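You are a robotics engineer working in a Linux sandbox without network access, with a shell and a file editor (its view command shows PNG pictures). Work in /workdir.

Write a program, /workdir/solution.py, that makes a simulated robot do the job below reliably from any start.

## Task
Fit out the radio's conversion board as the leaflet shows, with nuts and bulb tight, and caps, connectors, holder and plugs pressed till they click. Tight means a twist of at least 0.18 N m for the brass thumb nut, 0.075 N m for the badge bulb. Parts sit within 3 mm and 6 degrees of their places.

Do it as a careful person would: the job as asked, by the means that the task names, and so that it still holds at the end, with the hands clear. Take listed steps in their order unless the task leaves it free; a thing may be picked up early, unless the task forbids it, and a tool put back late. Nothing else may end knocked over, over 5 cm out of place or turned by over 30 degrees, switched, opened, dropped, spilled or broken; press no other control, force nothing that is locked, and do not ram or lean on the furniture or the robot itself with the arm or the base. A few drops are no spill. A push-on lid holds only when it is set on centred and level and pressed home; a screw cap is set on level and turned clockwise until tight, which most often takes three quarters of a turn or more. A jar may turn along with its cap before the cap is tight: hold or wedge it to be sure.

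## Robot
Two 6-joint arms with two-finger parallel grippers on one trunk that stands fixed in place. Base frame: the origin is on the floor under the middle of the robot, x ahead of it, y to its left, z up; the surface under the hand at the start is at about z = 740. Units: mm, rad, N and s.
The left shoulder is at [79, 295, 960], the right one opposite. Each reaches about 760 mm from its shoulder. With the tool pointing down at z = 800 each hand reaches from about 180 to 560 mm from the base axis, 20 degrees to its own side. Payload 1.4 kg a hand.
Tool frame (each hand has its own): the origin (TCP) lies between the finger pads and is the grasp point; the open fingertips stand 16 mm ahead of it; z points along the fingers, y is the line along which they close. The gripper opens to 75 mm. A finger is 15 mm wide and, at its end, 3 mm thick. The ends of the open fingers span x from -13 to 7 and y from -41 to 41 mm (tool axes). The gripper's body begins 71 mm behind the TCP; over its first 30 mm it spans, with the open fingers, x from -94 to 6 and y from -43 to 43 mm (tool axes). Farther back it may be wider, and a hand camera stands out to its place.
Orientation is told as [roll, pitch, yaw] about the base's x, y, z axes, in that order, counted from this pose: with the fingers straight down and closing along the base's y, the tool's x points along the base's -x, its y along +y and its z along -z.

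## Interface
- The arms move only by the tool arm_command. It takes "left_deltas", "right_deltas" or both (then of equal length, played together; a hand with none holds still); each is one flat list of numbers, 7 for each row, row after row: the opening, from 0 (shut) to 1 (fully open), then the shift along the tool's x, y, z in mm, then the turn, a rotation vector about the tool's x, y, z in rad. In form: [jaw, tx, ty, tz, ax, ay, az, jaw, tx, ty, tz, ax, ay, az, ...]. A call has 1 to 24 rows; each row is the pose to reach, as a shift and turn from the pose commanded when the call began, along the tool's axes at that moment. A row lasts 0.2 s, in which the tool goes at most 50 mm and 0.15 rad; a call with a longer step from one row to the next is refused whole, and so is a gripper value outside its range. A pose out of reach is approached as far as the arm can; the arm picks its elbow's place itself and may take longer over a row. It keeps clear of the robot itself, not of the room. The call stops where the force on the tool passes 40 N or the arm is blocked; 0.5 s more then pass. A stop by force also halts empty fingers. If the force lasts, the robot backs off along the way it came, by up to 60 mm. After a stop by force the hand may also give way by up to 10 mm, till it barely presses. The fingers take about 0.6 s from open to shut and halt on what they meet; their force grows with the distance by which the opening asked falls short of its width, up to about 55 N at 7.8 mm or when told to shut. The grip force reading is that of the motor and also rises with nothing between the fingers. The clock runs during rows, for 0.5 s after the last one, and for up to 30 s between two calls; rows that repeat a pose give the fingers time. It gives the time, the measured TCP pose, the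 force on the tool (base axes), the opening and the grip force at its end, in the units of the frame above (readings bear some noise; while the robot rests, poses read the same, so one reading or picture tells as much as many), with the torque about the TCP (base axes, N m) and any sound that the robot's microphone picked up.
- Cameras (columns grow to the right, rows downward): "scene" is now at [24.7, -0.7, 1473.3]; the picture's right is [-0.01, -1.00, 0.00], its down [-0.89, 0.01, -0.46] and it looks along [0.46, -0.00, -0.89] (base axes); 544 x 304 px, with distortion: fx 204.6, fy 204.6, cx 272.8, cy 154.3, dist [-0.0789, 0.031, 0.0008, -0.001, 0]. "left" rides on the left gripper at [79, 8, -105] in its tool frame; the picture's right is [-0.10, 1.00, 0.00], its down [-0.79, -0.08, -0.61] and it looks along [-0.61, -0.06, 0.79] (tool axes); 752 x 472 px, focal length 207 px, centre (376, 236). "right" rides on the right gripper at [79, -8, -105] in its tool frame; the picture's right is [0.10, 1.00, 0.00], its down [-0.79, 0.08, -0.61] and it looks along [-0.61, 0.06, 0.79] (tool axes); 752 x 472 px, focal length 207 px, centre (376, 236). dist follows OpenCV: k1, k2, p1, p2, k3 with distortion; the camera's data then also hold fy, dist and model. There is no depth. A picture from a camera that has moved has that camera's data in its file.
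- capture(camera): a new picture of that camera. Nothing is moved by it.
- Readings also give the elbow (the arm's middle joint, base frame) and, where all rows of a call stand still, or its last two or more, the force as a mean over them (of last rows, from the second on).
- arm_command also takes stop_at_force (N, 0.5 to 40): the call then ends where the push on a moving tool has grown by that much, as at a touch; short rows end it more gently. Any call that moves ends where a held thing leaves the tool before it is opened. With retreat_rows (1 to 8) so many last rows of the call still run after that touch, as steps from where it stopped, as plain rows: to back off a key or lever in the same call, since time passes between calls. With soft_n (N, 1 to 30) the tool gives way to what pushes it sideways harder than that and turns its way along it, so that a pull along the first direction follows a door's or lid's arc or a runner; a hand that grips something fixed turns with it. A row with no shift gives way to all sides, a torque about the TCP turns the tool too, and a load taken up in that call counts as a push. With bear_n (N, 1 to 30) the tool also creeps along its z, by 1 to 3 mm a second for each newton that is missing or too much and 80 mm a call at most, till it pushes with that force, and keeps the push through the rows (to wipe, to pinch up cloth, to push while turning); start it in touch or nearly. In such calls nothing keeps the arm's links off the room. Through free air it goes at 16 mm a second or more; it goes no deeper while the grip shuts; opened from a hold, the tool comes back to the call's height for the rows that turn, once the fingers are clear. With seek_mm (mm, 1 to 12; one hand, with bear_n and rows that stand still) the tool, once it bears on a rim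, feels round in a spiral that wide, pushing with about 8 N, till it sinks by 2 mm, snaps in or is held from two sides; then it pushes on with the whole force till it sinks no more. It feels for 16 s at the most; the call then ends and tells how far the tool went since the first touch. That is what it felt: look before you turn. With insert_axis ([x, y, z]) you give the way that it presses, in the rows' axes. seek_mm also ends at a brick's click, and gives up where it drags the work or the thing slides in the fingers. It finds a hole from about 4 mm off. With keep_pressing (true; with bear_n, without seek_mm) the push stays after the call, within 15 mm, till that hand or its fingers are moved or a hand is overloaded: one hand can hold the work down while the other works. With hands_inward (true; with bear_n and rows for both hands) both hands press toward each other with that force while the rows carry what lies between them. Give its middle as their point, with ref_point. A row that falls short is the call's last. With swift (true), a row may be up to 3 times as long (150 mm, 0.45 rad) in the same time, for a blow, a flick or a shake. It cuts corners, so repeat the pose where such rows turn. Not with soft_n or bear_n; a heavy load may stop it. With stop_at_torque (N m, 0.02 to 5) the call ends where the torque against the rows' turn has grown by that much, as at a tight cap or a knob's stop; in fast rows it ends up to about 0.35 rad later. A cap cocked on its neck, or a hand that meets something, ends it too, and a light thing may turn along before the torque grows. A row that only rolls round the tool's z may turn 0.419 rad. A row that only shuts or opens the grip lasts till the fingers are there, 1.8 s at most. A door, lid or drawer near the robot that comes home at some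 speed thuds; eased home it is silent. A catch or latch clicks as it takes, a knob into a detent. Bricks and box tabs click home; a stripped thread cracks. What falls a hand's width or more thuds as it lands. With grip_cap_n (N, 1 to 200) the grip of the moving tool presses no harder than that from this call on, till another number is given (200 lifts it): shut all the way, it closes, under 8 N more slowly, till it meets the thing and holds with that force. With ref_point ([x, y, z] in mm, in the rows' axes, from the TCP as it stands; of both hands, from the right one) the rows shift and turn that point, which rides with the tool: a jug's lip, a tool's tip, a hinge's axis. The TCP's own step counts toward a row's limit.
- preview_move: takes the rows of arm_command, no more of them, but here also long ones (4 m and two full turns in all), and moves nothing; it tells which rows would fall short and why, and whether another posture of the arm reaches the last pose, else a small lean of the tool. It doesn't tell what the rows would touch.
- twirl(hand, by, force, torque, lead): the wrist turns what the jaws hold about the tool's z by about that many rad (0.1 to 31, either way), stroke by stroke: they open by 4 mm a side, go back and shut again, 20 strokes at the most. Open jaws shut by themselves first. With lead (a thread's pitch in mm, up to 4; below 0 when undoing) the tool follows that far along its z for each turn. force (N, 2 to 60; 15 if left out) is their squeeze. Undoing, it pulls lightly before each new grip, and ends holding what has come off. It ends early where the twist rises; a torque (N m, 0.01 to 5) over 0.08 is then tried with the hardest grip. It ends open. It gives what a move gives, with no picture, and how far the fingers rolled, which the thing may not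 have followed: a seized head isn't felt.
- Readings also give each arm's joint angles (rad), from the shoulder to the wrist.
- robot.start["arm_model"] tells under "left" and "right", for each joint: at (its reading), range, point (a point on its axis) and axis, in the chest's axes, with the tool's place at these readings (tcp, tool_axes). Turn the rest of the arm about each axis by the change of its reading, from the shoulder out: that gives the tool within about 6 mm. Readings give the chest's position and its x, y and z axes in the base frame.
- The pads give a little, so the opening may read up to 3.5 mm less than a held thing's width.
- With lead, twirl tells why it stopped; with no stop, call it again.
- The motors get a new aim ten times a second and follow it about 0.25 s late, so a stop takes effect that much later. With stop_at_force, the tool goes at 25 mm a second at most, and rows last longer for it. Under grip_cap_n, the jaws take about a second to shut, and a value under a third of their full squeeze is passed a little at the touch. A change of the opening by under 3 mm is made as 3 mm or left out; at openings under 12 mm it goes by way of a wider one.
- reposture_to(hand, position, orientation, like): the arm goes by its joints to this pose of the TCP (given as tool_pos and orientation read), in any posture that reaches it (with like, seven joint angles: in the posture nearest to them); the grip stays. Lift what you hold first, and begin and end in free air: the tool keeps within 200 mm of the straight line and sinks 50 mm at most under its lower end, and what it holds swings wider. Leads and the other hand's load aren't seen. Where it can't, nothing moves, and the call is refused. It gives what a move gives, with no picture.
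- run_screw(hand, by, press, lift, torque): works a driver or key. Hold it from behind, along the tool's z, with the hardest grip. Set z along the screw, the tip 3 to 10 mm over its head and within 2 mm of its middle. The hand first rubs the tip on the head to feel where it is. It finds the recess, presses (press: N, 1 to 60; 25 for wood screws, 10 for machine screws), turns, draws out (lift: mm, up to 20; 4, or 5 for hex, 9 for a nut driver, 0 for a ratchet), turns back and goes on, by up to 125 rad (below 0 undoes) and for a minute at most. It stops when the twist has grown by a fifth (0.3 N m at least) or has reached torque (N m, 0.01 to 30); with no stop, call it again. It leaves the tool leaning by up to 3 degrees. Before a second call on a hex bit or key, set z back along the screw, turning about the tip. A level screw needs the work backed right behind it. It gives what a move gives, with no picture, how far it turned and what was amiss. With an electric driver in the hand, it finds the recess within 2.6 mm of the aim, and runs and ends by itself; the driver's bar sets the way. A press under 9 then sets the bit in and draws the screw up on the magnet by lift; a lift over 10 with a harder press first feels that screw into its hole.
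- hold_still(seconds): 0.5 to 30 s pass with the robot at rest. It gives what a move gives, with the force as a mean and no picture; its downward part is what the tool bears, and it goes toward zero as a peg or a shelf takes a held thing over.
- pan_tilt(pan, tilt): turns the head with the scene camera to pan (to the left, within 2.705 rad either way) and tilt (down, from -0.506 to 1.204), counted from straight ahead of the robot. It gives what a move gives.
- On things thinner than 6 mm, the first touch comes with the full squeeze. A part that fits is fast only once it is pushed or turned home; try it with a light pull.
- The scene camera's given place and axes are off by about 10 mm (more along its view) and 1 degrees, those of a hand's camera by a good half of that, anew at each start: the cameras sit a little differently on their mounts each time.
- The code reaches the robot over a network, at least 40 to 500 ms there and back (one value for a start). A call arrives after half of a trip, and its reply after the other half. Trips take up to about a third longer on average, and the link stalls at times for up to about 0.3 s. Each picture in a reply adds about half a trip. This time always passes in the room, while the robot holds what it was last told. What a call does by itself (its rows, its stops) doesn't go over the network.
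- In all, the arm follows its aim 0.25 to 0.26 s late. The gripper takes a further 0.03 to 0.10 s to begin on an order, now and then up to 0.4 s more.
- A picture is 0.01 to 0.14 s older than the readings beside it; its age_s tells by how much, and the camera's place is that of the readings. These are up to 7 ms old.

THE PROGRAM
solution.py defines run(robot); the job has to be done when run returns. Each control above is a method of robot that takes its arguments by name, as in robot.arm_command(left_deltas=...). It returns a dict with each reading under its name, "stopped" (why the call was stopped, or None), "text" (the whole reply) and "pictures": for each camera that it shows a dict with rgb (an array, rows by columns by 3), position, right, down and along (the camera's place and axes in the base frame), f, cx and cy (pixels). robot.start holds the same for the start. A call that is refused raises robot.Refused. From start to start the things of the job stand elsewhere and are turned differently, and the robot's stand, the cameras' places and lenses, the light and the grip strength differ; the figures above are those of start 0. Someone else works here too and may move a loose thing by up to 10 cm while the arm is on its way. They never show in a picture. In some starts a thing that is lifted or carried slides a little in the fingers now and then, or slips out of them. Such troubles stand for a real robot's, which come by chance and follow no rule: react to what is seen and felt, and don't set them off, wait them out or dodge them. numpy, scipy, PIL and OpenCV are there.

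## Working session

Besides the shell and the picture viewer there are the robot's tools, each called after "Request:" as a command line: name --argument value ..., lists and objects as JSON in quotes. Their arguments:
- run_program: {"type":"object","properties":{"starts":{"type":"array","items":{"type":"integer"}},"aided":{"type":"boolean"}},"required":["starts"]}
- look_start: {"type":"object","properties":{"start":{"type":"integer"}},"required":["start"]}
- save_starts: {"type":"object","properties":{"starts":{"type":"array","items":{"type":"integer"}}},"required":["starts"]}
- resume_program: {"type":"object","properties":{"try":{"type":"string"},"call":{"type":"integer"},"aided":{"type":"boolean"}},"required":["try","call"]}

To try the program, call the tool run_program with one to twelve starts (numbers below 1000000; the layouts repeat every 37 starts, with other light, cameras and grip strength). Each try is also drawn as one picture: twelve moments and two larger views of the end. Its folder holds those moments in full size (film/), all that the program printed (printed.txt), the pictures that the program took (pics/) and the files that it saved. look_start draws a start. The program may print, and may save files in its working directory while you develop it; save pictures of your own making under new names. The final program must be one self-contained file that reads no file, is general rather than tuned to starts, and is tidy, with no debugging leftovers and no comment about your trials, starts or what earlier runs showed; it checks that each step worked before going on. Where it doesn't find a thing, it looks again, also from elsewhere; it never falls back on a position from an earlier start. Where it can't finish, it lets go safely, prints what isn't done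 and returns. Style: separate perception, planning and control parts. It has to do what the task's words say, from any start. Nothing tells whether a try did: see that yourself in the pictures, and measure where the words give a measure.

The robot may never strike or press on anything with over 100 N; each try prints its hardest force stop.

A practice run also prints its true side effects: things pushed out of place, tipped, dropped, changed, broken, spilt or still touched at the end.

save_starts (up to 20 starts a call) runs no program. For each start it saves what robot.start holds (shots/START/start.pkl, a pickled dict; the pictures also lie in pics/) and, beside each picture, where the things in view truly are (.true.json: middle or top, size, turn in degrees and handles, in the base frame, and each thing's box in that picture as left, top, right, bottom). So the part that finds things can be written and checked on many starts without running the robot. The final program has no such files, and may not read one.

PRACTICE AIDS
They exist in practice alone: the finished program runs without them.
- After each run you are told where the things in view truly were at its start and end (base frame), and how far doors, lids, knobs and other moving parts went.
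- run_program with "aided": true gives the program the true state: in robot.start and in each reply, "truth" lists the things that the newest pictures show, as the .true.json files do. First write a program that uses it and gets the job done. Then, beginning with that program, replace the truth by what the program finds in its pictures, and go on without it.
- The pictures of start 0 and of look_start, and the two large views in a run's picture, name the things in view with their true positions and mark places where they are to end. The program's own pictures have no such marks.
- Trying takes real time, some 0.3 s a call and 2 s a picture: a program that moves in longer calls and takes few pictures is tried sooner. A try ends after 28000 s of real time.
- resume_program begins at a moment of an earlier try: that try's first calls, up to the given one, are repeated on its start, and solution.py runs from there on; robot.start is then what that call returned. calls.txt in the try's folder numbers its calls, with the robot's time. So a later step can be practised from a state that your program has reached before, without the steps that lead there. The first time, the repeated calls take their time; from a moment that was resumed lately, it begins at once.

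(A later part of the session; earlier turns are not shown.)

```bash
cd /workdir && cat src/i_job.py src/h_skills.py
```

```text
# ======================================================================================
# The job
# ======================================================================================

@dataclass(eq=False)
class Place:
    """Where the leaflet wants a part: on the board, or on the part in another place."""
    kind: Kind
    on: object
    at: tuple
    part: Thing = None
    turns: float = 0.0      # how far the part has been screwed in
    fast: bool = False      # clicked home or screwed tight

    @property
    def host(self):
        return self.on.part if isinstance(self.on, Place) else self.on

    @property
    def pose(self):
        return self.host.pose @ pose(p=self.at)

    @property
    def height(self):
        """How far over its seat the part should stand by now."""
        thread = self.kind.thread
        return max(self.kind.stop - self.turns * thread.pitch, 0) if thread else 0.0

    def vacate(self):
        """Takes the part to be loose again, and gives it."""
        part, self.part, self.turns = self.part, None, 0.0
        part.hand_to(None)
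        return part

    @property
    def done(self):
        return self.part is not None and (self.fast or not (self.kind.clicks or self.kind.thread))


def leaflet_steps(board):
    amp, holder = Place(AMP, board, (*AMP_AT, BOARD_TOP + 14)), Place(HOLDER, board, (*SEAT_AT, 16))
    posts = [AMP_AT + xy for xy in AMP_HOLES]
    return [*[Place(SPACER, board, (*xy, BOARD_TOP)) for xy in posts], amp,
            *[Place(CAP, board, (*xy, BOARD_TOP + 14 + PCB)) for xy in posts],
            *[Place(TERMINAL, amp, (*xy, PCB)) for xy in SOCKETS_AT],
            Place(SUPPLY, board, (*TRAY_AT, BOARD_TOP)), Place(BAR, board, (*TRAY_AT, BOARD_TOP + 32)),
            *[Place(NUT, board, (*xy, BOARD_TOP + 44)) for xy in STUDS_AT],
            Place(PLUG, amp, (*JACK_AT, 4)),
            *[Place(LEVER, board, (*xy, BOARD_TOP)) for xy in CLIPS_AT],
            holder, Place(BULB, holder, (0, 0, 27))]


class Job:
    """Works through the leaflet."""
    TRIES = 8

    def __init__(self, robot):
        self.fitter = Fitter(robot)
        self.scene, self.planner = self.fitter.scene, self.fitter.planner
        self.places = leaflet_steps(self.scene.board)

    def attempt(self, action, *args):
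        """Does a step; after trouble, gets the hands clear and tries it another way."""
        self.planner.setbacks.clear()
        for n in range(self.TRIES):
            try:
                return action(*args)
            except Trouble:
                self.fitter.recover()
                if n == self.TRIES - 1:
                    raise

    def choose(self, kind):
        """A loose part of the kind; it is looked for if none is known."""
        scene, board = self.scene, self.scene.board.middle
        self.fitter.review(scene.surplus())
        if not scene.loose(kind):
            lost = [t.middle for t in scene.parts if t.kind is kind and not t.known]
            self.fitter.search(kind, scene.cord_root[0] if kind is PLUG else [*lost, board][0])
        return min(scene.loose(kind), key=lambda t: norm(t.middle - board) / 1000 + 2 * self.planner.blur(()))

    def plan(self, find_leg, thing, *goal):
        """A leg for the thing; if there seems to be none, its surroundings get a closer look."""
        self.fitter.regain_board()
        try:
            return find_leg(thing, *goal)
        except Trouble:
            self.scene.survey(self.fitter.observe(thing.middle, 100 + thing.kind.radius))
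            raise

    def complete(self):
        """Looks for the parts that have not been seen yet."""
        self.fitter.review(self.scene.surplus())
        for kind in LOOSE_KINDS:
            if kind in self.scene.missing() and kind is not STAND:
                with suppress(Trouble):
                    self.fitter.search(kind, self.scene.board.middle)

    def bring_near(self, thing):
        for _ in range(3):
            if is_far(thing):
                self.fitter.inspect(thing)
            way = is_far(thing) and self.planner.drag(thing)
            if way:
                self.fitter.drag(thing, *way)
            if not thing.known:
                raise Trouble(f"the {thing.kind.name} has rolled away")

    def move(self, thing):
        """Lays a part in the open; the plug is lifted so that its cord clears the studs."""
        self.bring_near(thing)
        hand = self.fitter.pick(thing, self.plan(self.planner.haul, thing))
        if thing.kind is PLUG and norm(thing.middle - self.scene.cord_root[0]) < CORD_LENGTH - 60:
            hand.rise(100)
        self.fitter.lay(hand)

    def gather(self, kind):
        """Moves into the open those parts of a kind to which the board's fittings would bar the way."""
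        for thing in self.scene.loose(kind):
            if thing.loose and self.planner.hemmed_in(thing, [FITTINGS] + [CORD_ARCH] * (kind not in (CAP, TERMINAL))):
                self.move(thing)

    def clear_cord(self, place):
        """Where the cord has come to lie along the supply, lifts the plug over the studs on to
        the mat. If that fails twice, or the plug would catch on the cord's root, the supply is
        taken out and set in anew."""
        if place.part and len(self.planner.setbacks) in (2, 5):
            self.move(place.vacate())
        if not place.part:
            self.fit(place)
        for _ in range(3):
            tangled, plug = self.fitter.cord_by(place.part), self.choose(PLUG)
            root, outward = self.scene.cord_root
            if norm((plug.middle - root - 10 * outward)[:2]) < 32:
                self.move(place.vacate())
                break
            if not tangled and (plug.middle - root) @ outward > 15:
                return
            self.move(plug)
        raise Trouble("the cord stays in the way")

    def untangle(self, thing):
        """Gets the cord away from a part that is to be taken, by moving the plug or else the part."""
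        for _ in range(3):
            if not self.fitter.cord_by(thing):
                return
            plug = None if len(self.planner.setbacks) % 3 == 2 else self.choose(PLUG)
            self.move(plug if plug and self.planner.has_room_for(plug) else thing)

    def fetch(self, place):
        """Gives a hand that holds a part as the place needs it."""
        thing = self.choose(place.kind)
        for n in range(6):
            if n > 1:
                self.scene.survey(self.fitter.observe((thing.middle + place.pose[:3, 3]) / 2, 200))
            if not thing.loose:
                thing = self.choose(place.kind)
            self.bring_near(thing)
            if thing.kind.rests[0] is not UPRIGHT or thing.pose[2, 2] < 0.7:
                self.fitter.inspect(thing)
            if thing.kind.cord_free and len(self.planner.setbacks) < 5:
                self.untangle(thing)
            leg = self.plan(self.planner.next_leg, thing, place.pose)
            hand = self.fitter.pick(thing, leg)
            if leg.lean is not None:
                return hand
            self.fitter.lay(hand, leg.end)
        raise Trouble(f"the {place.kind.name} cannot be turned the right way")

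    def confirm(self, place):
        """Checks that the part stands in its place, by one clear sight or two fair ones."""
        thing, kind, scene, sights, last = place.part, place.kind, self.scene, 0, None
        tolerance = (5.5, 5.5, 3.2 + kind.stop - place.height) if kind.thread else (2.8, 2.8, 3 if kind.clicks else 2.6)
        for view in self.fitter.views_of(thing):
            scene.track_board(view)
            seat = shifted(aligned(kind, place.pose, thing.pose), place.height * UP)
            thing.put(seat, [1, 1, 2, DEG, DEG, DEG], place.host)
            clear = scene.track(view, thing, share=0.66)
            seen, last = clear or scene.track(view, thing, share=0.4), thing.pose if clear else last
            off = apply(thing.pose, kind.corners) - apply(seat, kind.corners)
            if seen and (np.r_[abs(off.mean(0)[:2]), abs(off[:, 2]).max()] < tolerance).all():
                sights += 2 if clear else 1
            if sights > 1 or place.fast:
                return
        place.vacate().forget()
        if last is not None:
            thing.put(last, np.repeat([2, 3 * DEG], 3))
        raise Trouble(f"the {kind.name} is not in its place")

    def reclaim(self, place):
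        """Sees whether a part that has been lost stands in its place."""
        kind = place.kind
        view, thing = self.fitter.observe(apply(place.pose, kind.middle), 110 + 2.5 * kind.radius), self.scene.spare(kind)
        self.scene.track_board(view)
        last = thing.pose
        thing.put(shifted(place.pose, kind.stop / 2 * UP), [1, 1, 1 + kind.stop / 2, DEG, DEG, DEG], place.host)
        if self.scene.shows_at(view, thing):
            place.part = thing
        else:
            thing.put(last, Scene.AT_REST)
            thing.forget()

    def fit(self, place):
        if place.part is None and self.planner.setbacks and place.kind in self.scene.missing():
            self.reclaim(place)
        if place.part is None:
            place.fast = self.fitter.set_in(self.fetch(place), place)
        self.confirm(place)
        if place.kind.clicks and not place.fast:
            place.fast = any(self.fitter.press_home(place, force) for force in (28, 36))
        if place.kind.clicks and not place.fast:
            self.confirm(place)
            place.fast = place.part.pose[2, 3] < place.pose[2, 3] + 0.9
            if not place.fast:
                place.vacate()
                raise Trouble(f"the {place.kind.name} does not click")
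        if place.kind is PLUG:
            self.planner.reserved = [CORD_ARCH]
        if not place.kind.thread:
            place.part.constrain(aligned(place.kind, place.pose, place.part.pose),
                                 [0.7, 0.7, 0.1, 0.1 * DEG, 0.1 * DEG, DEG], against=place.host)

    def run_down(self, place):
        """Screws a nut down to just over the bar, which would tip if it were clamped at one end."""
        if self.planner.setbacks:
            self.fit(place)
        self.fitter.screw(place, (place.height - 1.3) / place.kind.thread.pitch)

    def tighten(self, place):
        if self.planner.setbacks:
            self.fit(place)
        place.fast = self.fitter.screw(place, place.height / place.kind.thread.pitch + 3)
        if not place.fast:
            raise Trouble(f"the {place.kind.name} does not get tight")

    def steps(self):
        nuts = [place for place in self.places if place.kind is NUT]
        yield from ((step,) for step in (self.fitter.find_board, self.fitter.explore, self.complete))
        yield from ((self.gather, kind) for kind in (BAR, LEVER, BULB, HOLDER, NUT, TERMINAL, CAP))
        for place in self.places:
            yield self.fit, place
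            if place.kind is SUPPLY:
                yield from ((self.clear_cord, place), (self.fit, place))
            if place is nuts[0]:
                yield self.run_down, place
            elif place.kind.thread:
                yield self.tighten, place
            if place is nuts[1]:
                yield from ((self.tighten, nut) for nut in nuts)

    def run(self):
        for action, *args in self.steps():
            try:
                self.attempt(action, *args)
            except Trouble as trouble:
                if action not in (self.gather, self.clear_cord):
                    print(f"Stopped: {trouble}.")
                    break
        for hand in self.fitter.hands.values():
            with suppress(Trouble):
                self.fitter.park(hand)
        left = [place.kind.name for place in self.places if not place.done]
        print(f"Not done: {', '.join(left)}." if left else "The board is fitted out.")


def run(robot):
    Job(robot).run()
# ======================================================================================
# Control: handling parts
# ======================================================================================

class Fitter:
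    """Looks, picks, lays, sets in, presses and screws with either hand."""
    PECKS = 6

    def __init__(self, robot):
        self.robot, self.scene = robot, Scene(robot.start)
        self.planner = Planner(self.scene)
        self.hands = {arm: Hand(robot, self.scene, arm) for arm in self.scene.arms.values()}
        self.finger_views = dict.fromkeys(self.hands, 0)

    # ---- travelling and looking

    def park(self, hand):
        if not hand.parked:
            hand.jaw = 1.0
            hand.follow(self.planner.path(hand.arm, hand.parking, hand.balls))
            hand.parked = True

    def travel(self, hand, target):
        for other in self.hands.values():
            if other is not hand:
                self.park(other)
        if hand.held and hand.held.kind is SUPPLY:
            way = self.planner.lead_in(hand.arm, target, hand.balls, hand.held, hand.leg.trailing)
            if way:
                hand.follow(way, 0.5)
                hand.leg.trailing = True
        hand.follow(self.planner.path(hand.arm, target, hand.balls))

    def come_over(self, hand, target):
        """Goes to target(), a pose on the board, after a look from above the board's fittings."""
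        for _ in range(3):
            meant = target()
            self.travel(hand, self.planner.raised(hand.arm, meant, hand.balls, TABLE + STUD_TOP + 10))
            view = hand.look()
            seen = self.scene.track_board(view)
            if hand.held:
                self.scene.track_held(view, hand.held)
            if seen is False:
                raise Trouble("the board is not where it was")
            if norm(target()[:3, 3] - meant[:3, 3]) < 8:
                return hand.glide(target(), 0.4)
        raise Trouble("the board does not keep still")

    def observe(self, point, distance, arm=None, sight=-UP):
        self.regain_board()
        return self._look_at(point, distance, arm, sight)

    def _look_at(self, point, distance, arm, sight):
        arm, tool = self.planner.viewpoint(point, distance, arm, sight)
        hand = self.hands[arm]
        hand.jaw = 1.0
        self.travel(hand, tool)
        view = hand.look()
        if self.finger_views[arm] < 4:
            self.finger_views[arm] += bool(self.scene.track_fingers(view))
        return view

    def views_of(self, thing):
        """Pictures of a thing: first from where a hand is, then from two sides."""
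        hand = min(self.hands.values(), key=lambda h: norm(h.arm.pose[:3, 3] - thing.middle))
        yield hand.look()
        for side in (1, -1):
            yield self.observe(thing.middle, 110 + 1.5 * thing.kind.radius, sight=unit(np.array([0.3, 0.5 * side, -1])))

    def find_board(self):
        for hand in self.hands.values():
            if self.scene.board.known:
                self.park(hand)
            else:
                hand.follow([hand.arm.reach(hand.parking)[0]])
                hand.parked = True
< truncated lines 344-346 >
...e(camera="scene")["pictures"]["scene"]):
                return
        raise Trouble("the board is not to be seen")

    def regain_board(self):
        """Where the board has been missed, looks for it from above, in the end with the head camera."""
        for side in (1, -1):
            if self.scene.board_missed:
                sight = unit(np.array([0.35, 0.5 * side, -1]))
                self.scene.track_board(self._look_at(self.scene.board.middle, 290, None, sight))
        if self.scene.board_missed:
            self.find_board()

    def _outlooks(self, arm):
        return self.scene.board.pose[:3, 3] + np.array(
            [(-130, 100, 0), (-90, 280, 0), (80, 280, 0), (-60, 400, 0)]) * (1, arm.side, 1)

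    def explore(self):
        """Looks over the board and the whole mat with both hands."""
        scene = self.scene
        for arm in self.hands:
            for attempt in range(5):
                sight = unit(np.array([0.35, 0.5 * arm.side * (-1) ** attempt, -1]))
                if scene.track_board(self._look_at(scene.board.middle, 270, arm, sight)) and attempt:
                    break
            for point in self._outlooks(arm):
                scene.survey(self.observe(point, 270, arm))

    def search(self, kind, near):
        """Looks from `near` outward till all things of the kind are found."""
        around = near * (1, 1, 0) + TABLE * UP + np.array([(0, 0, 0), (-70, 0, 0), (40, 70, 0), (40, -70, 0)])
        farther = np.vstack([*map(self._outlooks, self.hands), self.scene.board.pose[:3, 3]])
        for point in [*around, *sorted(farther, key=lambda p: norm(p - near))]:
            with suppress(Trouble):
                self.scene.survey(self.observe(point, 180 if norm(point - near) < 100 else 250))
            self.review(self.scene.surplus())
            if self.scene.loose(kind) and kind not in self.scene.missing():
                return
        self.review(t for t in self.scene.parts if t.loose and not self.scene.loose(kind))
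        if not self.scene.loose(kind):
            raise Trouble(f"no {kind.name} is to be found")

    def review(self, things):
        """Takes a close look at things that may have been mistaken."""
        for thing in things:
            with suppress(Trouble):
                self.inspect(thing)

    def inspect(self, thing):
        """Takes a close look from above, to be sure which way round a part lies."""
        radius, grain = thing.kind.radius, thing.grain
        for distance in (85, 70):
            if thing.known and not thing.inspected:
                view, thing.grain = self.observe(thing.middle, distance + 1.6 * radius), np.inf
                self.scene.survey(view, 1.2)
                thing.inspected, grain = thing.grain < 0.55 + radius / 120, min(thing.grain, grain)
        thing.grain = grain
        if not thing.known:
            raise Trouble(f"the {thing.kind.name} is not where it was")

    def cord_by(self, thing):
        """Looks from above whether the cord is in the way of taking a part."""
        view = self.observe(thing.middle, 140 + thing.kind.radius)
        self.scene.survey(view)
        if not thing.known:
            raise Trouble(f"the {thing.kind.name} is not where it was")
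        return self.scene.cord_by(view, thing)

    # ---- taking and leaving

    def drag(self, thing, arm, first, last):
        """Draws a far part nearer under the back of a finger."""
        hand, believed = self.hands[arm], thing.middle
        self.travel(hand, shifted(first, 45 * UP))
        hand.close(20)
        for height in (24, 12):
            view = hand.look()
            self.scene.track_around(view, thing)
            self.scene.track(view, thing, 1)
            hand.glide(shifted(first, thing.middle - believed + height * UP), 0.3)
        hand.glide(shifted(first, thing.middle - believed), 0.12)
        hand.trace(line(hand.arm.pose, shifted(last, thing.middle - believed)), 0.12, push=2)
        hand.rise(40)
        thing.forget()
        self.scene.survey(hand.look())
        if not thing.known:
            self.scene.survey(self.observe(apply(last, (0, 0, FINGER[0, 0])), 120))

    def pick(self, thing, leg):
        scene, hand, kind = self.scene, self.hands[leg.arm], thing.kind

        def grasp():
            return aligned(kind, squared(thing), leg.start) @ leg.grasp

        hand.jaw = min(leg.gap / FULL_GAP, 1.0)
        self.travel(hand, shifted(grasp(), 30 * UP))
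        view = hand.look()
        scene.track_around(view, thing)
        if not (scene.track(view, thing, 0.5, 0.6, 12) is not False or scene.track(view, thing, 3)
                or scene.track_propped(view, thing)):
            thing.known = False
            scene.survey(view)
            raise Trouble(f"the {kind.name} is not where it was")
        if not self.planner.can_take(hand.arm, grasp(), leg.gap, thing):
            raise Trouble(f"the {kind.name} cannot be taken as planned")
        hand.glide(shifted(grasp(), 16 * UP))
        hand.glide(shifted(grasp(), 0.5 * UP), 0.25)
        view = hand.look()
        scene.track_around(view, thing)
        scene.track(view, thing, 0.2)
        hand.settle(grasp(), tolerance=1.4)
        if hand.bears and hand.arm.pose[2, 3] > grasp()[2, 3] + 3.5:
            raise Trouble(f"the fingers do not get down round the {kind.name}")
        hand.close(kind.squeeze)
        leg.start = aligned(kind, squared(thing), leg.start)
        scene.mat |= scene.footprint(kind, thing.pose, 10)
        self._take_hold(hand, thing, leg)
        for plug in scene.loose(PLUG) if kind is SUPPLY else ():
            leg.trailing = apply(inv(thing.pose), plug.middle)[0] < CORD_ROOT[0] - 25
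            plug.forget()
        hand.rise(25)
        if not hand.grips(leg.width):
            raise Trouble(f"the {kind.name} is not held right")
        scene.track_held(hand.look(), thing)
        return hand

    @staticmethod
    def _take_hold(hand, thing, leg):
        """Follows how the closing fingers have turned and centred a part."""
        tool, pinched = hand.arm.pose, leg.width is None
        if pinched:
            turned = in_line(thing.kind, leg.start, leg.start @ leg.grasp, hand.arm.gap)
            thing.local = turned @ inv(leg.start) @ thing.pose
            leg.grasp, leg.width = inv(turned) @ leg.start @ leg.grasp, hand.arm.gap + 1
        thing.hand_to(hand.arm)
        hand.held, hand.leg = thing, leg
        thing.loosen([1.1, 3, 0.4, 5 * DEG, 1 * DEG, 5 * DEG], tool[:3, :3])
        thing.constrain(tool @ inv(leg.grasp), [99, 0.1, 99, 0.4 * DEG, 99, 0.4 * DEG], tool[:3, :3], hand.arm)
        if pinched:
            thing.loosen([3, 3, 2, 4 * DEG, 4 * DEG, 10 * DEG])

    @staticmethod
    def let_go(hand, host=None):
        """Opens and withdraws. A loose plug gets more room, as its cord turns it between the fingers."""
        thing, hand.held = hand.held, None
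        thing.hand_to(host)
        hand.open(hand.arm.gap + RELEASE_PLAY + (14 if thing.kind is PLUG and host is None else 1.5))
        hand.withdraw(thing.kind.retreat)

    def lay(self, hand, where=None):
        """Sets the held part down at a pose on the mat, and sees how it comes to rest."""
        scene, thing = self.scene, hand.held
        if where is None:
            where = self.planner.resting_place(thing, hand.leg)

        def tool(height):
            level = where @ hand.leg.grasp
            part = level @ thing.local
            M = shifted(level, apply(where, thing.kind.middle) - apply(part, thing.kind.middle))
            under = min(apply(M @ thing.local, thing.kind.corners)[:, 2].min(), lowest(M, gripper_balls(hand.arm.gap)))
            return shifted(M, (height + scene.floor_under(M[:3, 3]) - under) * UP)

        self.travel(hand, tool(20))
        view = hand.look()
        scene.track_board(view)
        if not hand.grips(hand.arm.gap):
            raise Trouble(f"the {thing.kind.name} has slipped")
        scene.track_held(view, thing)
        hand.glide(tool(4), 0.25)
        hand.glide(tool(0.3), 0.1)
        self.let_go(hand)
        thing.put(settled(thing.kind, thing.pose, scene.floor_under(thing.middle)),
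                  [3, 3, 0.2, 0.6 * DEG, 0.6 * DEG, 6 * DEG])
        view = hand.look()
        if not scene.track(view, thing):
            thing.known = False
            scene.survey(view)

    def recover(self):
        """Gets both hands empty and clear, whatever went wrong."""
        self.planner.setbacks.append(max(self.hands.values(), key=lambda hand: not hand.parked).arm.pose)
        for hand in self.hands.values():
            if hand.held and hand.arm.gap > 4:
                hand.held.inspected = False
                with suppress(Trouble):
                    hand.rise(hand.held.kind.entry + 8, 0.2)
                    self.lay(hand)
            if hand.held:
                hand.held.forget()
                hand.held = None
            if not hand.parked:
                with suppress(Trouble):
                    hand.open(max(hand.arm.gap + RELEASE_PLAY, 20))
                    hand.glide(self.planner.raised(hand.arm, hand.arm.pose, hand.balls, TABLE + 50), 0.3)
        with suppress(Trouble):
            self.regain_board()

    # ---- fitting

    def set_in(self, hand, place):
        """Lowers the held part into its place and lets go; tells whether it clicked. Where it
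        lands on the rim, it is lifted and tried again where the opening most likely is."""
        thing, kind, free_way = hand.held, place.kind, place.kind.entry - place.kind.stop

        def goal():
            return aligned(kind, place.pose, hand.leg.end) @ hand.leg.lean

        def tool(height, aside=(0, 0)):
            return shifted(goal(), (*aside, height)) @ inv(thing.local)

        def offset():
            return thing.pose[:3, 3] - goal()[:3, 3]

        def entered():
            return free_way < 3 or offset()[2] < kind.entry - min(5, 0.4 * kind.entry)

        self.come_over(hand, lambda: tool(kind.entry + 12))
        self._sight(hand, place)
        search = RimSearch(kind.capture, thing.doubt(place.host, thing.pose[:3, 3])[:2, :2])
        for _ in range(self.PECKS):
            if not self.planner.can_take(hand.arm, tool(kind.stop), hand.leg.width, thing):
                raise Trouble(f"the {kind.name} cannot be set in as it is held")
            hand.glide(tool(kind.entry + 3, search.aim), 0.15)
            self._sight(hand, place)
            hand.settle(tool(kind.entry + 3, search.aim), thing.local[:3, 3])
            clicks, tried = hand.clicks, offset()[:2]
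            hand.glide(tool(kind.entry - min(free_way + 2.5, 8), search.aim), 0.12, 0)
            if not entered() and hand.force[2] < 5:
                hand.glide(tool(kind.entry - min(free_way + 2.5, 8) - 3.5, search.aim), 0.1, 0)
            if entered():
                if free_way > 7:
                    hand.glide(tool(kind.stop - 1.5, search.aim), 0.15, 0)
                if kind.clicks and hand.clicks == clicks:
                    hand.press(thing.local[:3, 3], offset()[2] + 4)
                if hand.clicks == clicks:
                    self._sight(hand, place)
                inside = min(kind.entry - 2, 5) if kind.clicks else kind.entry - min(0.62 * free_way - 0.6, 9)
                if hand.clicks > clicks or offset()[2] < inside and norm(offset()[:2]) < kind.capture + 2.5:
                    place.part = thing
                    self.let_go(hand, place.host)
                    return hand.clicks > clicks
            search.missed(tried)
            hand.glide(tool(kind.entry + 7, search.aim), 0.2, 0)
        raise Trouble(f"the {kind.name} does not go in")

    def _sight(self, hand, place):
        """Sees where the held part and its place are."""
        scene, view = self.scene, hand.look()
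        seen = scene.track_board(view)
        for thing in scene.things:
            if thing.parent is scene.board and thing.kind is AMP:
                seen = scene.track(view, thing, 0.15, 0.45, 16) or scene.track(view, thing, 1) or seen
        if seen is False:
            raise Trouble("the board is not where it was")
        if not hand.grips(hand.leg.width):
            raise Trouble(f"the {place.kind.name} has slipped")
        scene.track_held(view, hand.held)

    def press_home(self, place, force):
        """Presses a part that stands in its place with the shut fingertips; True on a click."""
        thing = place.part
        arm, poke, point = self.planner.poke(thing, place.pose)
        hand = self.hands[arm]

        def tool(height):
            return shifted(place.pose @ poke, (thing.pose[2, 3] - place.pose[2, 3] + height) * UP)

        self.travel(hand, tool(30))
        hand.close(20)
        self.come_over(hand, lambda: tool(12))
        self.scene.track(hand.look(), thing)
        hand.settle(tool(4), point)
        clicks = hand.clicks
        hand.glide(tool(-2), 0.1, 0)
        clicked = hand.clicks > clicks or hand.press(point, place.kind.stop + 5, force)
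        hand.rise(25)
        return clicked

    def screw(self, place, turns):
        """Turns a part clockwise, stroke by stroke; True if it is tight within so many turns."""
        scene, thing, thread = self.scene, place.part, place.kind.thread
        arm, stroke, width = self.planner.stroke(thing, place.pose)
        hand, sweep = self.hands[arm], (len(stroke) - 1) * STROKE_STEP / (2 * np.pi)

        def tools(height=0.0):
            return shifted(place.pose @ stroke, (place.height + height) * UP)

        hand.jaw = (width + STROKE_PLAY) / FULL_GAP
        self.come_over(hand, lambda: tools(20)[0])
        goal, firmness, frictions = place.turns + turns, 0, []
        for n in count():
            if n % 4 == 0:
                scene.track_board(hand.look())
                hand.glide(tools(3 if n else 8)[0], 0.2)
                hand.settle(tools()[0], tolerance=1.4)
            hand.close(thread.squeeze)
            if not hand.grips(width):
                raise Trouble(f"the {thing.kind.name} is not between the fingers")
            push = thread.push * (place.height < thread.pitch)
            stopped = hand.trace(tools(-0.7)[1:], 0.4 if firmness else 1.0, push=push, stop_at_torque=thread.limit)
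            reached = int(norm(tools()[:, :3, :3] - arm.pose[:3, :3], axis=(1, 2)).argmin())
            place.turns += sweep * reached / (len(stroke) - 1)
            hard = stopped and reached <= 2 or n > 0 and hand.moment[2] - np.mean(frictions) > thread.tight
            firmness = firmness + 1 + hard if stopped or hard else 0
            if push:
                hand.trace(tools()[reached:reached + 1], 0.5)
            hand.open(width + STROKE_PLAY)
            if firmness >= 3 or place.turns >= goal and not firmness:
                hand.rise(25)
                return firmness >= 3
            hand.trace(tools()[reached::-1], 1.1)
            frictions.append(np.clip(-hand.moment[2], 0, 0.1))
```

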